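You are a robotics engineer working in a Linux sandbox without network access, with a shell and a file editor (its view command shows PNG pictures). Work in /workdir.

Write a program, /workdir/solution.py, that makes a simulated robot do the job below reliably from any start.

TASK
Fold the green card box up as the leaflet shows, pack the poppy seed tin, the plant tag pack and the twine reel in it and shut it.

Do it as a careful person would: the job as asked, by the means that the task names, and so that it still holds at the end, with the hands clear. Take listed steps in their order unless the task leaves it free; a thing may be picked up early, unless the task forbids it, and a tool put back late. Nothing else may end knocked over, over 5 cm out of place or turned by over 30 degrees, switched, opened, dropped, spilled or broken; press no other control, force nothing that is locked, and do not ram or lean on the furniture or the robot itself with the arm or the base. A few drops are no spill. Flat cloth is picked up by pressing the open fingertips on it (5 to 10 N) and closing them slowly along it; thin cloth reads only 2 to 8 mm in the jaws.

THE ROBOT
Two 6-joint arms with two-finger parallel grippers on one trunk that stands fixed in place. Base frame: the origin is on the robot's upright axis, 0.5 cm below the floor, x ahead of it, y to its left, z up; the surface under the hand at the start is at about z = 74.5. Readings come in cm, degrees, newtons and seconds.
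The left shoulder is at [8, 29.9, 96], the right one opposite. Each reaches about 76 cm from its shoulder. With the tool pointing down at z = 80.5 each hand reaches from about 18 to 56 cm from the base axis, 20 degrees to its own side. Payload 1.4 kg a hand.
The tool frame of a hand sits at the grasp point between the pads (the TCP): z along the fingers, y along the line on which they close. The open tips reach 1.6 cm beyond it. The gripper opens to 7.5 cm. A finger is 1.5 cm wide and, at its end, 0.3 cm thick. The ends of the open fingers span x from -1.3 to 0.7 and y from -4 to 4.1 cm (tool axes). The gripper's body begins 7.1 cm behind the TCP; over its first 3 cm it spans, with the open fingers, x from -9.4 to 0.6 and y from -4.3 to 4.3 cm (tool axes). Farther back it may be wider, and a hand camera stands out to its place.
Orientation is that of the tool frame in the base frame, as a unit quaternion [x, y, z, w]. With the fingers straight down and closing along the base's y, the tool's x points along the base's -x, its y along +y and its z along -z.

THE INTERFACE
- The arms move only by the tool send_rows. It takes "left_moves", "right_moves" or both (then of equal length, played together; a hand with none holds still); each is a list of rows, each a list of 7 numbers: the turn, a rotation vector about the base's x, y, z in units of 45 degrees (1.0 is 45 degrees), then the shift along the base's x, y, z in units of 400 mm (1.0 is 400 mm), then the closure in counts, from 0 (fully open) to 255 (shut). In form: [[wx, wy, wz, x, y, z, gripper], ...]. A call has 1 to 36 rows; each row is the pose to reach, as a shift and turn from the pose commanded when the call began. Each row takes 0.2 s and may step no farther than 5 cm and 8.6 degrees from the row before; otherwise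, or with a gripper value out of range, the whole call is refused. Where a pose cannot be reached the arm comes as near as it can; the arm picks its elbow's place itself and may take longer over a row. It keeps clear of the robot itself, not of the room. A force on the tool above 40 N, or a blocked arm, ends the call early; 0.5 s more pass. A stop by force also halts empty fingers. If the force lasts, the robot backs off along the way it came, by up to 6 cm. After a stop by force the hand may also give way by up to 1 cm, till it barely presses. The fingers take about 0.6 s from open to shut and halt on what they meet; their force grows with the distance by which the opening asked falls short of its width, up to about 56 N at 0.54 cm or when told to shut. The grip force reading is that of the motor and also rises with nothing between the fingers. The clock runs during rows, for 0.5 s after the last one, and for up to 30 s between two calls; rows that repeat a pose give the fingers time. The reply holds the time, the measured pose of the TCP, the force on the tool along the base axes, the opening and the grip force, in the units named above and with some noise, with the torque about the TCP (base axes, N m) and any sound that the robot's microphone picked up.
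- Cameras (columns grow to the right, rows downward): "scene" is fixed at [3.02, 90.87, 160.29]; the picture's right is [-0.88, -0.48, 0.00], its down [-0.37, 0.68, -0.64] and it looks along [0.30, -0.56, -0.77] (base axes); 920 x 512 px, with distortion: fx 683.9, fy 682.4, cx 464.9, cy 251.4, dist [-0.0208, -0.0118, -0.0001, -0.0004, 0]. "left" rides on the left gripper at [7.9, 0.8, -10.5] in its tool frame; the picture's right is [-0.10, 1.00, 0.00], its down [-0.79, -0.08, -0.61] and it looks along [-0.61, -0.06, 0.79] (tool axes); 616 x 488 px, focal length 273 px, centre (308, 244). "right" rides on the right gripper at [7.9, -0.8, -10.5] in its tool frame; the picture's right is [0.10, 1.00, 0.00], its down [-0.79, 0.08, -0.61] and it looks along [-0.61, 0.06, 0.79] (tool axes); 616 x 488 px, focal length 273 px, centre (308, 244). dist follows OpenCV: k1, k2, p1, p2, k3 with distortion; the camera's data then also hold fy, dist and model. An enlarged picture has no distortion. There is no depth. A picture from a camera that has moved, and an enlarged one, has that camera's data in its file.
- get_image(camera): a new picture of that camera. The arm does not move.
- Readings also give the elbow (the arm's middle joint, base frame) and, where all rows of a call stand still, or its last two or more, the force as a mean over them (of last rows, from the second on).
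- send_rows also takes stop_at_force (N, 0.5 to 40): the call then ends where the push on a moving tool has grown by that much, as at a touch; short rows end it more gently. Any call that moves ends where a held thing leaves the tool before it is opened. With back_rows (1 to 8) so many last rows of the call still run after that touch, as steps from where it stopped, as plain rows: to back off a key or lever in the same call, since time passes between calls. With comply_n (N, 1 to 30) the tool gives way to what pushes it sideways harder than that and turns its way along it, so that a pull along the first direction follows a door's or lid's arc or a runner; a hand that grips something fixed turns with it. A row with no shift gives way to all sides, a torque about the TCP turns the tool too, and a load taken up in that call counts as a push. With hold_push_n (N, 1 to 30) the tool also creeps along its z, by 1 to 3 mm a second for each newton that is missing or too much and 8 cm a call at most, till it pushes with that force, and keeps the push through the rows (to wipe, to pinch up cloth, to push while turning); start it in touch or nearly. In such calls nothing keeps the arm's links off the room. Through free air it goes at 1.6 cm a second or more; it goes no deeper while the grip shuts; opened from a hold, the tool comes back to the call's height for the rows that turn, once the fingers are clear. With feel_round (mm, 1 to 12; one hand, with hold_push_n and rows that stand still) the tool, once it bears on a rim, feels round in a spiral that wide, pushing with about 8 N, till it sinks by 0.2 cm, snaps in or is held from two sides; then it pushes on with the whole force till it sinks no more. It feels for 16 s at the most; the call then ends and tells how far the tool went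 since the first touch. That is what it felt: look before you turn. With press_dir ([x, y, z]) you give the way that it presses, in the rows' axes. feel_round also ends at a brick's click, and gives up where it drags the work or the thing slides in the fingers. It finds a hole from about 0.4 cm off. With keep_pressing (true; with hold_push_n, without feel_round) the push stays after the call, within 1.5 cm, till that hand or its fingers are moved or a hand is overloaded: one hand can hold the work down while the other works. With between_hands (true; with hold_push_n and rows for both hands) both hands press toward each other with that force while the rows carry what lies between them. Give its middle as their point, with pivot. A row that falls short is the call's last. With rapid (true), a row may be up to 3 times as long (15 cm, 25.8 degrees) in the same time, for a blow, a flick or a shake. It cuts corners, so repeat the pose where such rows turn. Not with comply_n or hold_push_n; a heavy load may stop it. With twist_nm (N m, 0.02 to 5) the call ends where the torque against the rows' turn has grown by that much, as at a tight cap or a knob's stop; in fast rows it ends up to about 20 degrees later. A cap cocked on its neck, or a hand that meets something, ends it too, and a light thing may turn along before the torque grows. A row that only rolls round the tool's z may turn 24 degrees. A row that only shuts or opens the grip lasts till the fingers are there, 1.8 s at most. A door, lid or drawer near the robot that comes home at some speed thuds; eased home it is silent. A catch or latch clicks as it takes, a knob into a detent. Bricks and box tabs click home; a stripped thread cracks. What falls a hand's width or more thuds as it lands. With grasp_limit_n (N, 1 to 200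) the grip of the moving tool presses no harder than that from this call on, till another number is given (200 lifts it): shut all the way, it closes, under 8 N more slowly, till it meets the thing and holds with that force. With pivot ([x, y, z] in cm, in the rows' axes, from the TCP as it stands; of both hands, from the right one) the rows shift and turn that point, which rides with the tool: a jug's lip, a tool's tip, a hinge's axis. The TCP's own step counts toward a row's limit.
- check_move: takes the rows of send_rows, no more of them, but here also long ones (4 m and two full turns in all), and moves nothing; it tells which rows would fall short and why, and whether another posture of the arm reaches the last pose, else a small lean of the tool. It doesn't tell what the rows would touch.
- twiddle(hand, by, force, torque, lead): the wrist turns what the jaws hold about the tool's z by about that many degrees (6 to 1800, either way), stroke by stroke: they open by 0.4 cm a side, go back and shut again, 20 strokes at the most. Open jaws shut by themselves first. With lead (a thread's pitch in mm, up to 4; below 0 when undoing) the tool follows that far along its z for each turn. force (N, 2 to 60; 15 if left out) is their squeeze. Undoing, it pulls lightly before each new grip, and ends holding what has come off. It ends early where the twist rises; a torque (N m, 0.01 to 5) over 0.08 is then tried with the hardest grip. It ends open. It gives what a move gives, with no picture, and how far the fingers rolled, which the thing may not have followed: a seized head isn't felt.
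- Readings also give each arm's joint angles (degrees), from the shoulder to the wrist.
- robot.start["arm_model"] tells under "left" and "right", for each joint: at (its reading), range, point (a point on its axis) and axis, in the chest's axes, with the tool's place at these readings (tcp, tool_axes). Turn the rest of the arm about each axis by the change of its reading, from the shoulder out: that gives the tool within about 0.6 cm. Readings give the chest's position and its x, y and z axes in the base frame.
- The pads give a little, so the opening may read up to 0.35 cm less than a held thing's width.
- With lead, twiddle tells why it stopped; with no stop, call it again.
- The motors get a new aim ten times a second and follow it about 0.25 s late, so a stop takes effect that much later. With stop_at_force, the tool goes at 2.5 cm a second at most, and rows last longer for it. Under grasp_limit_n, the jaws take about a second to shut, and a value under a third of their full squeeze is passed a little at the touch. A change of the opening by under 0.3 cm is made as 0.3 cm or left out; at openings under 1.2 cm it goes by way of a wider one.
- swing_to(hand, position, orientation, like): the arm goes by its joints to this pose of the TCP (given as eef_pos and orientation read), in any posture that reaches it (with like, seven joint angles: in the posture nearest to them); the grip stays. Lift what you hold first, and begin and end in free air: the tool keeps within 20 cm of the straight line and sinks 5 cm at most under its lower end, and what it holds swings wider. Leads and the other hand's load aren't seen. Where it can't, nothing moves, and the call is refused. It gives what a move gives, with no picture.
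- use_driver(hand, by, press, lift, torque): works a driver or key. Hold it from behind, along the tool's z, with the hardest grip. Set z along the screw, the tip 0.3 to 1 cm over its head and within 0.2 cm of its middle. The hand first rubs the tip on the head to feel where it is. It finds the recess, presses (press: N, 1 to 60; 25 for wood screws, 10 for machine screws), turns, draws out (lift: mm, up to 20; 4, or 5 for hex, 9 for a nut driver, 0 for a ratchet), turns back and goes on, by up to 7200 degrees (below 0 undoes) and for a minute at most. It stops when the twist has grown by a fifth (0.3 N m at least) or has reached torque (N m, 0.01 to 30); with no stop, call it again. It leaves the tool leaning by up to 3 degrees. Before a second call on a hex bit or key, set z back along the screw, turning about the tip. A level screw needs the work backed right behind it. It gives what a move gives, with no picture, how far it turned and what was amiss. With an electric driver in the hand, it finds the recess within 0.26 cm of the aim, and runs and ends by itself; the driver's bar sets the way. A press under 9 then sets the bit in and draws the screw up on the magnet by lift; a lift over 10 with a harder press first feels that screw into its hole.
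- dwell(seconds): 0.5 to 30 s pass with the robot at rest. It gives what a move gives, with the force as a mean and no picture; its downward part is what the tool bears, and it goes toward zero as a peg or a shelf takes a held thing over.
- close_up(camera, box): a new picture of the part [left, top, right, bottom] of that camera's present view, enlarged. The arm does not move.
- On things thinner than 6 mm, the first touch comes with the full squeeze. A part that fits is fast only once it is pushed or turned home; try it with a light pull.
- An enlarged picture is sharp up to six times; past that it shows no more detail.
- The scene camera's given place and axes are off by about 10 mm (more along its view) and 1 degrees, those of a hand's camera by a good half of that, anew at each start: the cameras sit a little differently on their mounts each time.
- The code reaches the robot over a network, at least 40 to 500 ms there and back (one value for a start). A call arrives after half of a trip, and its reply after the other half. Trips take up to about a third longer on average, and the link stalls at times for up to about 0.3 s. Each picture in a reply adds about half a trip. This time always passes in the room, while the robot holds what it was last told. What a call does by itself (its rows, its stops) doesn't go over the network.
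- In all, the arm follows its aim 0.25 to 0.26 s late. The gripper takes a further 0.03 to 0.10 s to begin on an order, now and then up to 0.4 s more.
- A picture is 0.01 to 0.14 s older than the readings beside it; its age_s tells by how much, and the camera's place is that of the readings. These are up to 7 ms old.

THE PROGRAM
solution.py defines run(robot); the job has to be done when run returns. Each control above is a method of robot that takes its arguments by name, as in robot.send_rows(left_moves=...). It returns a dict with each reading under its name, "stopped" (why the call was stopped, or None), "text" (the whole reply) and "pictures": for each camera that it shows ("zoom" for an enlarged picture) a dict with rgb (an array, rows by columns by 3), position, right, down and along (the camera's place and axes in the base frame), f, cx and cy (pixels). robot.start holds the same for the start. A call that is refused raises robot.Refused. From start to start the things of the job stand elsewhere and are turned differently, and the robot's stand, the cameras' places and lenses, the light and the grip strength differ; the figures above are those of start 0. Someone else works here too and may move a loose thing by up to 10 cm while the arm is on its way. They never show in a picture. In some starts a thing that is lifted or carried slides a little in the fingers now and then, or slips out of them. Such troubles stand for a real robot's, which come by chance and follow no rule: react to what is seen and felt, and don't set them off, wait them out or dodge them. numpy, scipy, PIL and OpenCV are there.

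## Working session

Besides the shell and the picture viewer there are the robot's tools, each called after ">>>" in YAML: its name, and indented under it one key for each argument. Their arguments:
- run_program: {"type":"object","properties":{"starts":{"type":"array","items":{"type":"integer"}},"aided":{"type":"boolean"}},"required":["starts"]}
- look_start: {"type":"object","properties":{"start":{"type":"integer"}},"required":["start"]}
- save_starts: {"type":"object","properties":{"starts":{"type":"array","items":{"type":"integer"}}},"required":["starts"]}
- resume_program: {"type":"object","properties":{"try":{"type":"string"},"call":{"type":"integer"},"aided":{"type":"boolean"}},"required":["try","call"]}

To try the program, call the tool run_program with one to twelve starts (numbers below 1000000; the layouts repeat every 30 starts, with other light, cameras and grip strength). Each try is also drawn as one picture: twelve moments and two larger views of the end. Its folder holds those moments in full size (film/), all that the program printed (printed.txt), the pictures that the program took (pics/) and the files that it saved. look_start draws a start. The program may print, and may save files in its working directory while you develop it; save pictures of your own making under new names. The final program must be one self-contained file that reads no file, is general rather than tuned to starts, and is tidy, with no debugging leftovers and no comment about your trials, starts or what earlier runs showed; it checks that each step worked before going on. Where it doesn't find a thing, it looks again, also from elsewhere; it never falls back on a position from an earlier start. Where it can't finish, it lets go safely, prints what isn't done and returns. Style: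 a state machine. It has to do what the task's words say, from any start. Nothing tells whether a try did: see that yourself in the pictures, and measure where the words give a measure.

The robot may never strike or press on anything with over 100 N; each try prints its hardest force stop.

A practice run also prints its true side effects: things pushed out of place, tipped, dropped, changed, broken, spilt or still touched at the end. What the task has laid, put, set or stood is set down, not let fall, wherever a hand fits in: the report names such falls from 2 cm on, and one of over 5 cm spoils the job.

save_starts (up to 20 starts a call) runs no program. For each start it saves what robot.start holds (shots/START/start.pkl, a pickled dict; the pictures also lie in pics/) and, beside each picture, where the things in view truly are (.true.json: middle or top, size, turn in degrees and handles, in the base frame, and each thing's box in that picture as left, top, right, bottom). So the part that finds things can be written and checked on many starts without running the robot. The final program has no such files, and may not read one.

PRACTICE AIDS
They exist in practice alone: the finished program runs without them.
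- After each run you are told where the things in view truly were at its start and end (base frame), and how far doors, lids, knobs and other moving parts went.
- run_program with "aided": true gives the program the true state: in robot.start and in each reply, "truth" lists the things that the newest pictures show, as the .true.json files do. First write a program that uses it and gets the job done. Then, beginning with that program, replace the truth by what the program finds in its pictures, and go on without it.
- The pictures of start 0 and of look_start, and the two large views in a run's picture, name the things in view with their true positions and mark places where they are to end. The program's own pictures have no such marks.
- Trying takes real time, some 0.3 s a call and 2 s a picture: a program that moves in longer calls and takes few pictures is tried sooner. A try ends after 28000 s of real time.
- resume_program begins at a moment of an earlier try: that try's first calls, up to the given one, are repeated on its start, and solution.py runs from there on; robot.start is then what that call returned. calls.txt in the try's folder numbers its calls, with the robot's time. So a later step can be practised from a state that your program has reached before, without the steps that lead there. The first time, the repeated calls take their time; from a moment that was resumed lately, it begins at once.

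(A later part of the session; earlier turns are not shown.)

```bash
cd /workdir && ls && ls dev && wc -l dev/*.py && cat dev/job.py && cat dev/order.txt && cat mk.py
```

```text
__pycache__
dev
last.py
m.png
mk.py
mk.sh
mont.py
old
pics
rec.sh
rect.png
runs
shots
solution.py
start0
aid.py
arm.py
base.py
cal.py
cal1.py
cal2.py
cal3.py
cal4.py
dry.py
e1.py
e2.py
flat.py
job.py
kin.py
model.py
ops.py
opt.py
order.txt
rect.py
tips.py
top.py
x1.py
   57 dev/aid.py
  137 dev/arm.py
   43 dev/base.py
   33 dev/cal.py
   23 dev/cal1.py
   35 dev/cal2.py
   17 dev/cal3.py
   15 dev/cal4.py
   88 dev/dry.py
   21 dev/e1.py
   44 dev/e2.py
   66 dev/flat.py
   32 dev/job.py
   44 dev/kin.py
   56 dev/model.py
  159 dev/ops.py
   26 dev/opt.py
    3 dev/rect.py
   13 dev/tips.py
   16 dev/top.py
   24 dev/x1.py
  952 total
STEPS = ['place', 'cal', 'right_side', 'left_side', 'left_fear', 'right_fear', 'front_up', 'front_roll', 'end']
class Job(Dev):
    def drag(s, arm, goal, u=0.0, lean=10):
        s.hold(arm, u, 0, (180, lean, 90), 4)
        p = arm.target()[0]; d = np.r_[goal - s.box.p[:2], 0]
        s.box = Box(s.box.R, s.box.p + d, s.box.angles)
        arm.move(dict(p=p + d, force=-4 * Z + 3 * d / np.linalg.norm(d)), step=1.0, rest=1); s.note('drag', arm)
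        s.let_go(arm); s.look(arm, None)
    def place(s):
        s.stand_by(s.bot.left); s.stand_by(s.bot.right)
        for i in range(2):
            if np.linalg.norm(s.box.p[:2] - GOAL) > 1: s.drag(s.bot.left, GOAL)
    def cal(s):
        if DRY: s.stand_by(s.bot.left); return
        t = s.true_box(); s.box = calibrate(s); s.shift = s.box.R @ t[0].T, s.box.p - t[1]
    def swap(s, holder, *args):
        worker = s.other(holder)
        s.stand_by(holder); s.let_go(worker); s.stand_by(worker); s.hold(holder, *args)
    def other(s, arm): return s.bot.left if arm is s.bot.right else s.bot.right
    def left_side(s):
        s.swap(s.bot.right, 1.5, 2.5, (170, 32, 96)); s.fold_side(s.bot.left)
    def right_side(s):
        s.hold(s.bot.left, 1.5, 3, (150, 19, 97)); s.fold_side(s.bot.right)
    def left_fear(s):
        s.fold_ear(s.bot.left, True)
    def right_fear(s):
        s.swap(s.bot.left, 2.5, 2.5, (165, 37, 96)); s.fold_ear(s.bot.right, True)
    def front_up(s):
        s.prise_front(s.bot.right)
    def front_roll(s):
        s.roll_front(s.bot.right); s.stand_by(s.bot.right); s.bot.picture('right'); s.bot.picture('scene')
GOAL = np.array([38.5, 18.0])
base kin model flat tips arm ops cal aid job
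"""mk.py [until] [run step]: builds solution.py for practice"""
import sys,glob,pickle
until=sys.argv[1] if len(sys.argv)>1 else 'end'; res=''
if len(sys.argv)>3:
    d=sorted(glob.glob('runs/'+sys.argv[2]+'*'))[-1]; b=pickle.load(open(d+'/saves.pkl','rb'))[sys.argv[3]]; res=b.hex(); print('try',d.split('/')[-1],'call',pickle.loads(b)['n'])
src=''.join(open('dev/%s.py'%n).read()+'\n' for n in open('dev/order.txt').read().split())
open('solution.py','w').write(src+'\nUNTIL=%r\nRESUME=%r\n'%(until,res))
compile(src,'solution.py','exec')
```

```bash
cd /workdir && cat dev/ops.py && cat dev/model.py
```

```text
def sided(name, s):
    return name + ("+" if s > 0 else "-")


def touch(box, panel, spot, T, gap=0.0, finger=0):
    """Tip place at which a finger (+1, -1, or 0 for both shut) bears on the outer face of a panel at spot."""
    R, p = box.frame(panel)
    pts = np.vstack([FINGER * [1, f, 1] for f in ((finger,) if finger else (1, -1))]) @ T.T @ R
    over = inside(PANELS[panel][3], pts[:, :2] + spot)
    depth = pts[over, 2].max() if over.any() else 0.0
    return p + R @ [*spot, -HALF - depth] - T[:, 1] * finger * gap / 2


class Moves:
    def T(s, arm, yaw, lean=0.0, toward=0.0, extra=0.0):
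        """A hand posture in the box's frame, mirrored for the right arm and leaning extra toward its shoulder."""
        home = azimuth([6 - s.box.p[0], 30 * arm.side - s.box.p[1]])
        return rot(heading(home + 90), extra) @ s.box.R @ tool(yaw * arm.side, lean, toward * arm.side)

    def within_reach(s, arm, make):
        """The waypoints make(extra) for the least extra lean that brings them all within reach."""
        for extra in range(0, 36, 4):
            ways = make(extra)
            if min(arm.margin(w["p"], w["R"]) for w in ways) > 6:
                return ways
        raise Unreachable(f"the {arm.name} hand cannot reach the box")

    def above(s, p, height):
        return np.array([p[0], p[1], max(p[2], s.box.p[2] + height)])

    def travel(s, arm, way, height=9.0):
        """Waypoints that rise clear of the box, swing over and come down to way."""
        p, R = arm.target()
        return [dict(p=s.over(arm, p, R, height), force=np.zeros(3)),
                dict(p=s.over(arm, way["p"], way["R"], height), R=way["R"], gap=way.get("gap", 0), swing=True), way]

    def over(s, arm, p, R, height):
        """The place above p, drawn in toward the shoulder as far as reach asks."""
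        inward = heading(azimuth([6 - p[0], 30 * arm.side - p[1]]))
        places = [s.above(p, height) + inward * d for d in np.arange(0, 8, 0.5)]
        return next((q for q in places if arm.margin(q, R) > 4), places[0])

    def stand_by(s, arm):
        p = s.box.at(-4, arm.side * 19, 14)
        way, = s.within_reach(arm, lambda e: [dict(p=p, R=s.T(arm, 170, 15, 90, e), gap=arm.gap)])
        arm.move(*s.travel(arm, way, 11))

    def hold(s, arm, u=0.0, v=-1.0, posture=(180, 30, 90), force=18.0):
        """Press the base on to the table with shut fingertips."""
        p = s.box.at(u, arm.side * v, HALF + 0.15)
        way, = s.within_reach(arm, lambda e: [dict(p=p, R=s.T(arm, *posture, e))])
        arm.move(*s.travel(arm, dict(way, p=p + 1.2 * Z)), dict(way, n=2), dict(force=-force * Z, n=2))

    def let_go(s, arm):
        arm.move(dict(force=np.zeros(3), n=2), dict(p=arm.target()[0] + 2 * Z, n=2))

    def prise(s, arm, panel, crease, spot, inward, posture, push, lift, angle):
        """Lift a flat panel by pressing a pad against its cut edge and carrying that edge up."""
        gap, spot, inward = 5.0, np.array(spot), np.array(inward, float)

        def make(extra):
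            T = s.T(arm, *posture, extra)
            pad = -T[:, 1] * gap / 2 * np.sign(T[:, 1] @ s.box.R @ [*inward, 0])
            low = -min(0.0, *(x * T[2, 0] for x in (0.45, -0.55)))

            def way(th, along, z, force, n=1):
                box = s.box.but({crease: th})
                R, p = box.frame(panel)
                return dict(p=p + R @ [*(spot + inward * along), z + low] - pad, R=T, gap=gap, force=R @ force, n=n, box=box)
            ways = [way(0, -0.55, 1.5, [0, 0, 0]), way(0, -0.55, -HALF, [0, 0, 0], 3), way(0, -0.55, -HALF, [0, 0, -4], 2),
                    way(0, 0.3, -HALF, [*inward * push, -3], 4), way(0, 0.3, -HALF, [*inward * push, 0], 4), way(0, 0.3, -HALF, [*inward * push, 0], 3)]
            return ways + [way(th, 0.3, -HALF, [*inward * push, lift * min(1, th / 12)]) for th in np.linspace(0, angle, 12)[1:]]
        ways = s.within_reach(arm, make)
        arm.move(*s.travel(arm, ways[0]), rest=1)
        arm.move(*ways[1:], rest=1)
        s.note("prise", arm)
        s.bot.wait(2.0)
        arm.move(dict(p=ways[-1]["p"] - s.box.R @ [*inward * 2.5, 0], force=np.zeros(3), n=3))

    def sweep(s, arm, panel, spot, angles, posture, force, last_force, seconds):
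        """Turn a panel through these angles with the shut fingertips, hold it there and ease it back."""
        def make(extra):
            T, ways = s.T(arm, *posture, extra), []
            for th in angles:
                box = s.box.but({panel: th})
                p = touch(box, panel, spot, T)
                ways.append(dict(p=s.above(p, 0.35), R=T, gap=0, force=box.frame(panel)[0][:, 2] * force, box=box))
            return ways
        ways = s.within_reach(arm, make)
        return ways

    def fold_side(s, arm):
        panel, sd = sided("side", arm.side), arm.side
        s.prise(arm, panel, panel, (0, 14.39 * sd), (0, -sd), (180, 7, 90), 12, 6, 42)
        s.look(arm, panel)
        ways = s.sweep(arm, panel, (0, 13.5 * sd), np.linspace(20, 142, 15), (180, 40, 90), 5, 8, 5)
        start = dict(p=s.box.at(0, 15.6 * sd, 0.6), R=ways[0]["R"], gap=0)
        under = [dict(p=s.box.at(0, 15.4 * sd, 0), force=-Z, n=2), dict(p=s.box.at(0, 13.9 * sd, 0), force=-s.box.R[:, 1] * sd * 3, n=3)]
        ways[0]["force"] = ways[0]["force"] * 0.5
        arm.move(*s.travel(arm, start, 4), *under, *ways, dict(force=ways[-1]["force"] * 1.6), rest=1)
        s.note("over", arm)
        s.bot.wait(4.0)
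        s.note("held", arm)
        arm.move(*[dict(w, force=np.zeros(3)) for w in ways[:4:-1]])
        s.expect({panel: 83})
        s.look(arm, panel)

    def fold_ear(s, arm, front):
        panel, sd = sided("fear" if front else "bear", arm.side), arm.side
        spot = (-10.2 if front else 9.8, 12.4 * sd)
        ways = s.sweep(arm, panel, spot, np.linspace(-15, 140, 16), (120, 20, 150) if front else (180, 8, 90), 2, 2, 4)
        arm.move(*s.travel(arm, dict(ways[0], force=np.zeros(3), box=s.box)), *ways[1:], rest=1)
        s.note("over", arm)
        s.bot.wait(3.0)
        s.note("held", arm)
        arm.move(*[dict(w, force=np.zeros(3)) for w in ways[:7:-1]])
        s.expect({panel: 83})
        s.look(arm, panel)

    def prise_front(s, arm):
        s.prise(arm, "inner", "front", (-16.71, 5.3 * arm.side), (1, 0), (90, 7, 180), 8, 3.5, 40)
        s.expect({"front": 16})
        s.look(arm, "front")

    def roll_front(s, arm):
        sd = arm.side
        spot = (-15.3, 6.3 * sd)

        def make(extra):
            T, ways = s.T(arm, 90, 7, 95, extra), []
            finger = np.sign(T[:, 1] @ s.box.R[:, 0])
            for turn in np.arange(20, 271, 10.0):
                bend = max(0.0, turn - 90) / 2
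                box = s.box.but({"front": min(turn, 90), "top": bend, "inner": bend})
                pad = touch(box, "inner", spot, T, 0, finger)
                reach = (s.box.R.T @ (pad - s.box.p))[0] + 6.81
                gap = 0.0 if turn < 90 else float(np.clip(reach + np.interp(turn, [180, 220], [1.0, 0]), 0, 7.5))
                normal = box.frame("inner")[0][:, 2]
                force = normal * np.interp(turn, [90, 120], [3.5, 8])
                if turn > 180:
                    force = force[2] * Z + s.box.R[:, 0] * 2
                ways.append(dict(p=s.above(pad - T[:, 1] * finger * gap / 2, 0.3), R=T, gap=gap, force=force, box=box, n=1 + (turn > 180)))
            return ways
        ways = s.within_reach(arm, make)
        start = dict(ways[0], p=ways[0]["p"] - s.box.R[:, 0] * 1.5, force=np.zeros(3), box=s.box)
        arm.move(*s.travel(arm, start, 6), *ways[:8], rest=1)
        s.note("up", arm, 1)
        for i in range(8, len(ways), 3):
            arm.move(*ways[i:i + 3], rest=1, grasp_limit_n=20)
            s.note("roll %d" % (20 + 10 * (i + 2)), arm, 1)
        arm.move(dict(gap=0.3, n=4))
        s.note("squeeze", arm, 1)
        s.bot.wait(3.0)
        arm.move(dict(gap=3.5, force=np.zeros(3), n=4))
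        s.note("open", arm, 1)
        s.expect({"front": 90, "top": 90, "inner": 90, "side+": 89, "side-": 89, "fear+": 90, "fear-": 90})
        s.look(arm, "inner")


HALF = 0.15
def mirror(poly):
    return [(u, -v) for u, v in poly][::-1]
def both(half):
    return half + mirror(half)
_SIDE = [(6.32, 9.66), (6.32, 14.39), (-6.32, 14.39), (-6.32, 9.66)]
_FEAR = [(-6.32, 10.01), (-6.32, 14.19), (-10.25, 14.19), (-12.23, 13.17), (-12.23, 10.01)]
_BEAR = [(11.7, 10.01), (11.7, 13.22), (9.7, 14.2), (6.32, 14.2), (6.32, 10.01)]
_WING = [(22.97, 9.24), (21.44, 13.17), (16.25, 13.17), (14.83, 12.49), (13.57, 11.71), (12.65, 10.87), (12.14, 10.01), (11.96, 9.24)]
# name: parent, a point of the crease, its axis, outline (counter-clockwise, in the flat blank)
PANELS = {
    "base": (None, None, None, both([(6.66, 9.66), (-6.66, 9.66)])),
    "side+": ("base", (0, 9.66), (1, 0), _SIDE),
    "side-": ("base", (0, -9.66), (-1, 0), mirror(_SIDE)),
    "fear+": ("side+", (-6.32, 0), (0, 1), _FEAR),
    "fear-": ("side-", (-6.32, 0), (0, 1), mirror(_FEAR)),
    "bear+": ("side+", (6.32, 0), (0, -1), _BEAR),
    "bear-": ("side-", (6.32, 0), (0, -1), mirror(_BEAR)),
    "front": ("base", (-6.66, 0), (0, 1), both([(-6.66, 9.8), (-11.36, 9.8)])),
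    "top": ("front", (-11.36, 0), (0, 1), both([(-11.36, 9.38), (-12.04, 9.35)])),
    "inner": ("top", (-12.04, 0), (0, 1), both([(-12.04, 9.35), (-16.41, 9.07), (-16.41, 7.04), (-16.71, 6.89), (-16.71, 3.74), (-16.41, 3.57)])),
    "back": ("base", (6.66, 0), (0, -1), both([(11.37, 9.66), (6.66, 9.66)])),
    "lid": ("back", (11.37, 0), (0, -1), both([(23.71, 9.24), (11.37, 9.24)])),
    "wing+": ("lid", (0, 9.24), (1, 0), _WING),
    "wing-": ("lid", (0, -9.24), (-1, 0), mirror(_WING)),
    "tuck": ("lid", (23.71, 0), (0, -1), both([(27.53, 7.61), (23.71, 8.75)])),
}


class Box:
    """Pose of the base panel and the angle of every crease."""

    def __init__(self, R, p, angles=None):
        self.R, self.p = R, p
        self.angles = dict(angles or dict.fromkeys(PANELS, 0.0))

    def but(self, angles):
        return Box(self.R, self.p, {**self.angles, **angles})

    def at(self, u, v, z=0.0):
        return self.p + self.R @ [u, v, z]

    def frame(self, name):
        """Turn and shift that take a point of the flat blank to where this panel has it."""
        parent, point, axis, _ = PANELS[name]
        if parent is None:
            return self.R, self.p
        R, p = self.frame(parent)
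        turn, c = rot([*axis, 0], self.angles[name]), np.array([*point, 0.0])
        return R @ turn, p + R @ (c - turn @ c)

    def on(self, name, u, v, z=0.0):
        R, p = self.frame(name)
        return p + R @ [u, v, z]
```

```bash
cd /workdir && cat dev/base.py dev/arm.py dev/aid.py
```

```text
import math, pickle
import cv2
import numpy as np
from scipy import ndimage
from scipy.optimize import least_squares
from scipy.spatial.transform import Rotation as Rot

X, Y, Z = np.eye(3)


def rotv(v):
    return cv2.Rodrigues(np.asarray(v, float))[0]


def rot(axis, deg):
    return rotv(np.asarray(axis, float) * math.radians(deg))


def logr(R):
    return Rot.from_matrix(R).as_rotvec()


def heading(deg):
    return np.array([math.cos(math.radians(deg)), math.sin(math.radians(deg)), 0.0])


def azimuth(v):
    return math.degrees(math.atan2(v[1], v[0]))


def tool(yaw, lean=0.0, toward=0.0):
    """Fingers down with the camera side toward azimuth yaw, the wrist then leaning toward an azimuth."""
    return rot(heading(toward + 90), lean) @ rot(Z, yaw) @ np.diag([1.0, -1.0, -1.0])


def inside(poly, pts):
    a = np.asarray(poly)[None]
    b, p = np.roll(a, -1, 1), pts[:, None]
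    spans = (a[..., 1] > p[..., 1]) != (b[..., 1] > p[..., 1])
    x = a[..., 0] + (p[..., 1] - a[..., 1]) * (b[..., 0] - a[..., 0]) / (b[..., 1] - a[..., 1] + 1e-12)
    return (spans & (p[..., 0] < x)).sum(1) % 2 == 1


TIP = np.array([0.15, 0.0, 1.55])
LAG = np.array([0.2, 1.2, 0.8, 0.7, 0.65, 0.85])
STIFF = np.array([80.0, 80, 80, 10, 10, 10]) / 1.1
CAM_R = {h: Rot.from_matrix(np.array([[-0.0974 * s, 0.9952, 0], [-0.787, -0.0768 * s, -0.6122], [-0.6093, -0.0597 * s, 0.7907]]).T).as_matrix() for h, s in SIDE.items()}
CAM_P = {h: np.array([7.9, 0.785 * s, -10.39]) for h, s in SIDE.items()}
TIP_MARKS = np.array([[0.68, -3.85, 1.52], [0.68, 3.85, 1.52]])


def finger_surface():
    """Points on the finger whose pad faces -y, from the middle of the pad's end."""
    pts = []
    for depth in np.arange(0, 7.01, 0.2):
        back = np.interp(depth, [0, 2, 4, 6, 7], [-0.4, -1.6, -3.0, -6.0, -9.4])
        thick = np.interp(depth, [0, 2.5, 6.5], [0.28, 0.7, 2.5])
        for x in np.linspace(back, 0.6, 3 + int(2 * (0.6 - back))):
            pts += [(x - TIP[0], 0, -depth), (x - TIP[0], thick, -depth)]
    return np.array(pts)


FINGER = finger_surface()


class Unreachable(Exception):
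    pass


class Stopped(Exception):
    pass


class Arm:
    def __init__(s, bot, h):
        s.bot, s.name, s.side = bot, h, SIDE[h]
        s.off, s.mount = np.zeros(6), np.zeros(6)
        s.gap = min(7.5, bot.last[h + "_opening"])
        s.restart()

    def restart(s):
        r = s.bot.last
        s.cmd = np.array(r[s.name + "_eef_pos"], float), Rot.from_quat(r[s.name + "_orientation"]).as_matrix()
        s.aim, s.way, s.force = s.q(), np.zeros(6), np.zeros(3)

    def q(s):
        return joints_of(s.bot.last, s.name)

    def tip(s, q=None):
        p, T = fk(s.name, (s.q() if q is None else q) + s.off)
        return p + T @ TIP, T

    def target(s):
        return s.tip(s.aim)

    def camera(s, q=None, off=None, mount=None):
        off = s.off if off is None else off
        m = s.mount if mount is None else mount
        p, T = fk(s.name, (s.q() if q is None else q) + off)
        return T @ rotv(np.radians(m[:3])) @ CAM_R[s.name], p + T @ (CAM_P[s.name] + m[3:])

    def margin(s, p, T):
        q, m = ik(s.name, p - T @ TIP, T)
        return m if q is None else min(m, np.min(q - s.off - LOW), np.min(HIGH - q + s.off))

    def solve(s, p, T):
        if s.margin(p, T) < 2:
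            raise Unreachable(f"the {s.name} hand cannot reach {np.round(p)}")
        return ik(s.name, p - T @ TIP, T)[0] - s.off

    def plan(s, ways, step=2.5, turn=5.5):
        """Rows (joints, gap, force) through waypoints with p, R, gap, force; 'swing' goes by the joints."""
        q, gap, force, rows = s.aim, s.gap, s.force, []
        for w in ways:
            p, R = s.tip(q)
            p1, R1, gap1, force1 = w.get("p", p), w.get("R", R), w.get("gap", gap), np.array(w.get("force", force), float)
            rv, q1 = logr(R1 @ R.T), s.solve(p1, R1)
            n = max(w.get("n", 1), np.linalg.norm(p1 - p) / step, math.degrees(np.linalg.norm(rv)) / turn)
            if w.get("swing"):
                n = max(n / 1.3, np.abs(q1 - q).max() / 7, 1)
            n = math.ceil(n - 1e-6)
            for t in np.arange(1, n + 1) / n:
                qt = q + (q1 - q) * t if w.get("swing") else s.solve(p + (p1 - p) * t, rotv(rv * t) @ R)
                rows.append((qt, gap + (gap1 - gap) * t, force + (force1 - force) * t))
                s.bot.planned(s, rows[-1], w)
            q, gap, force = q1, gap1, force1
        return rows

    def command(s, q, gap, force):
        """The pose to ask for so that the soft joints come to q and push with that force."""
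        s.way = np.clip(s.way + (q - s.aim) / 0.15, -1, 1)
        s.aim, s.gap, s.force = q, gap, force
        p, T, points, axes = fk(s.name, q, True)
        torque = (axes * np.cross(p + T @ TIP - points, force)).sum(1) / 100
        asked = q + LAG * s.way + np.degrees(torque / STIFF)
        return (*fk(s.name, np.clip(asked, LOW + 0.5, HIGH - 0.5)), 255 * (1 - gap / 7.5))

    def move(s, *ways, step=2.5, turn=5.5, **options):
        s.bot.play({s: s.plan(ways, step, turn)}, **options)


class Bot:
    def __init__(s, robot):
        s.robot, s.last = robot, robot.start
        s.left, s.right = Arm(s, "left"), Arm(s, "right")

    def planned(s, arm, row, way):
        pass

    def call(s, name, **args):
        return getattr(s.robot, name)(**args)

    def play(s, plans, rest=0, **options):
        steps, last = [], {a: (*a.cmd, 255 * (1 - a.gap / 7.5)) for a in plans}
        for i in range(max(map(len, plans.values())) + rest):
            now = {a: a.command(*rows[min(i, len(rows) - 1)]) for a, rows in plans.items()}
            change = {a: (now[a][0] - p, logr(now[a][1] @ R.T), now[a][2] - g) for a, (p, R, g) in last.items()}
            n = math.ceil(max(max(1, np.linalg.norm(dp) / 4.6, math.degrees(np.linalg.norm(dr)) / 8.2) for dp, dr, _ in change.values()))
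            for t in np.arange(1, n + 1) / n:
                steps.append({a: (last[a][0] + dp * t, rotv(dr * t) @ last[a][1], last[a][2] + dg * t) for a, (dp, dr, dg) in change.items()})
            last = now
        for first in range(0, len(steps), 36):
            moves = {}
            for a in plans:
                part, (p0, R0) = [step[a] for step in steps[first:first + 36]], a.cmd
                moves[a.name + "_moves"] = [[*map(float, logr(R @ R0.T) * 4 / math.pi), *map(float, (p - p0) / 40), float(np.clip(g, 0, 255))] for p, R, g in part]
                a.cmd = part[-1][:2]
            s.last = s.call("send_rows", **moves, **options)
            if s.last["stopped"] or "out of reach" in s.last["text"]:
                for a in plans:
                    a.restart()
                raise Stopped(s.last["stopped"] or "out of reach")

    def wait(s, seconds):
        s.last = s.call("dwell", seconds=seconds)

    def picture(s, camera):
        return s.call("get_image", camera=camera)["pictures"][camera]


NAMES = {'left side': 'side+', 'right side': 'side-', 'left front ear': 'fear+', 'right front ear': 'fear-', 'left back ear': 'bear+', 'right back ear': 'bear-', 'front wall': 'front', 'wall top': 'top', 'inner wall': 'inner', 'back wall': 'back', 'lid': 'lid', 'left lid wing': 'wing+', 'right lid wing': 'wing-', 'tuck flap': 'tuck', 'tuck': 'tuck'}
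LOG = []
class DevBot(Bot):
    n = 0; truth = []; tag = ''
    def call(s, name, **args):
        r = Bot.call(s, name, **args); s.n += 1
        if r.get('truth'): s.truth = r['truth']
        LOG.append((s.n, name, s.tag, {k: v for k, v in r.items() if k != 'pictures'}, {c: {a: b for a, b in p.items() if a != 'rgb'} for c, p in (r.get('pictures') or {}).items()},
                    {a.name: dict(q=a.q(), aim=a.aim, off=a.off, mount=a.mount, gap=a.gap) for a in (s.left, s.right)}))
        extra = [l for l in r.get('text', '').split('\n') if l and not l.startswith(('time_s', 'left', 'right', 'chest'))]
        if extra and name in ('send_rows', 'dwell'): print('TEXT', s.n, extra)
        return r
    def angles(s):
        return {NAMES.get(t['name'][15:], t['name']): t['now'] for t in s.truth if 'now' in t}
class Dev(Moves):
    shift = None
    def true_box(s):
        if not any(t['name'] == 'green card box' for t in s.bot.truth): return None
        return truth_box(s.bot.truth)
    def note(s, tag, arm, pic=0):
        p = s.box.R.T @ (arm.tip()[0] - s.box.p); e = s.box.R.T @ (arm.tip()[0] - arm.target()[0]); r = s.bot.last
        b = [t for t in s.bot.truth if t['name'] == 'green card box']
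        print(s.bot.n, tag, arm.name[0], p.round(1), 'e', e.round(1), 'F', np.round(r[arm.name + '_ft_force']).astype(int), 'g', r[arm.name + '_opening'], ' '.join('%s %.0f' % kv for kv in s.bot.angles().items() if abs(kv[1]) > 1), b and (b[0]['centre'][:2], b[0]['yaw'], b[0]['tilt']))
        if pic: s.bot.picture(arm.name)
    def expect(s, angles):
        s.box.angles.update(angles)
    def look(s, arm, panel):
        s.note('look', arm); s.update()
    def update(s):
        t = s.true_box()
        if t and not DRY:
            if s.shift is None: s.shift = np.eye(3), np.zeros(3)
            s.box = Box(s.shift[0] @ t[0], np.r_[(t[1] + s.shift[1])[:2], s.box.p[2]], s.box.angles)
            s.box.angles.update({k: v for k, v in s.bot.angles().items() if k in PANELS})
    def save(s, name):
        st = dict(name=name, n=s.bot.n, box=(s.box.R, s.box.p, s.box.angles), shift=s.shift, extra={k: v for k, v in vars(s).items() if k not in ('bot', 'box', 'shift')},
                  arms={a.name: {k: v for k, v in vars(a).items() if k != 'bot'} for a in (s.bot.left, s.bot.right)}, truth=s.bot.truth, last={k: v for k, v in s.bot.last.items() if k != 'pictures'})
        SAVES[name] = pickle.dumps(st); s.bot.tag = name; print('==', name, s.bot.n, 't', s.bot.last.get('time_s'))
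    def load(s, st):
        s.box = Box(*st['box']); s.shift = st['shift']; s.bot.n = st['n']; s.bot.truth = st['truth']; vars(s).update(st['extra'])
        for a in (s.bot.left, s.bot.right): vars(a).update(st['arms'][a.name])
SAVES = {}; DRY = False
def run(robot):
    np.set_printoptions(suppress=True, linewidth=200)
    s = Job(); first = 0
    if RESUME:
        st = pickle.loads(bytes.fromhex(RESUME)); robot.start = {**st['last'], **robot.start}
        s.bot = DevBot(robot); s.load(st); first = STEPS.index(st['name'])
    else:
        s.bot = DevBot(robot); s.bot.truth = robot.start['truth']; s.box = Box(*s.true_box())
    try:
        for name in STEPS[first:]:
            s.save(name)
            if name == UNTIL: break
            getattr(s, name)()
    finally:
        if not DRY: pickle.dump(LOG, open('log.pkl', 'wb')); pickle.dump(SAVES, open('saves.pkl', 'wb'))
```

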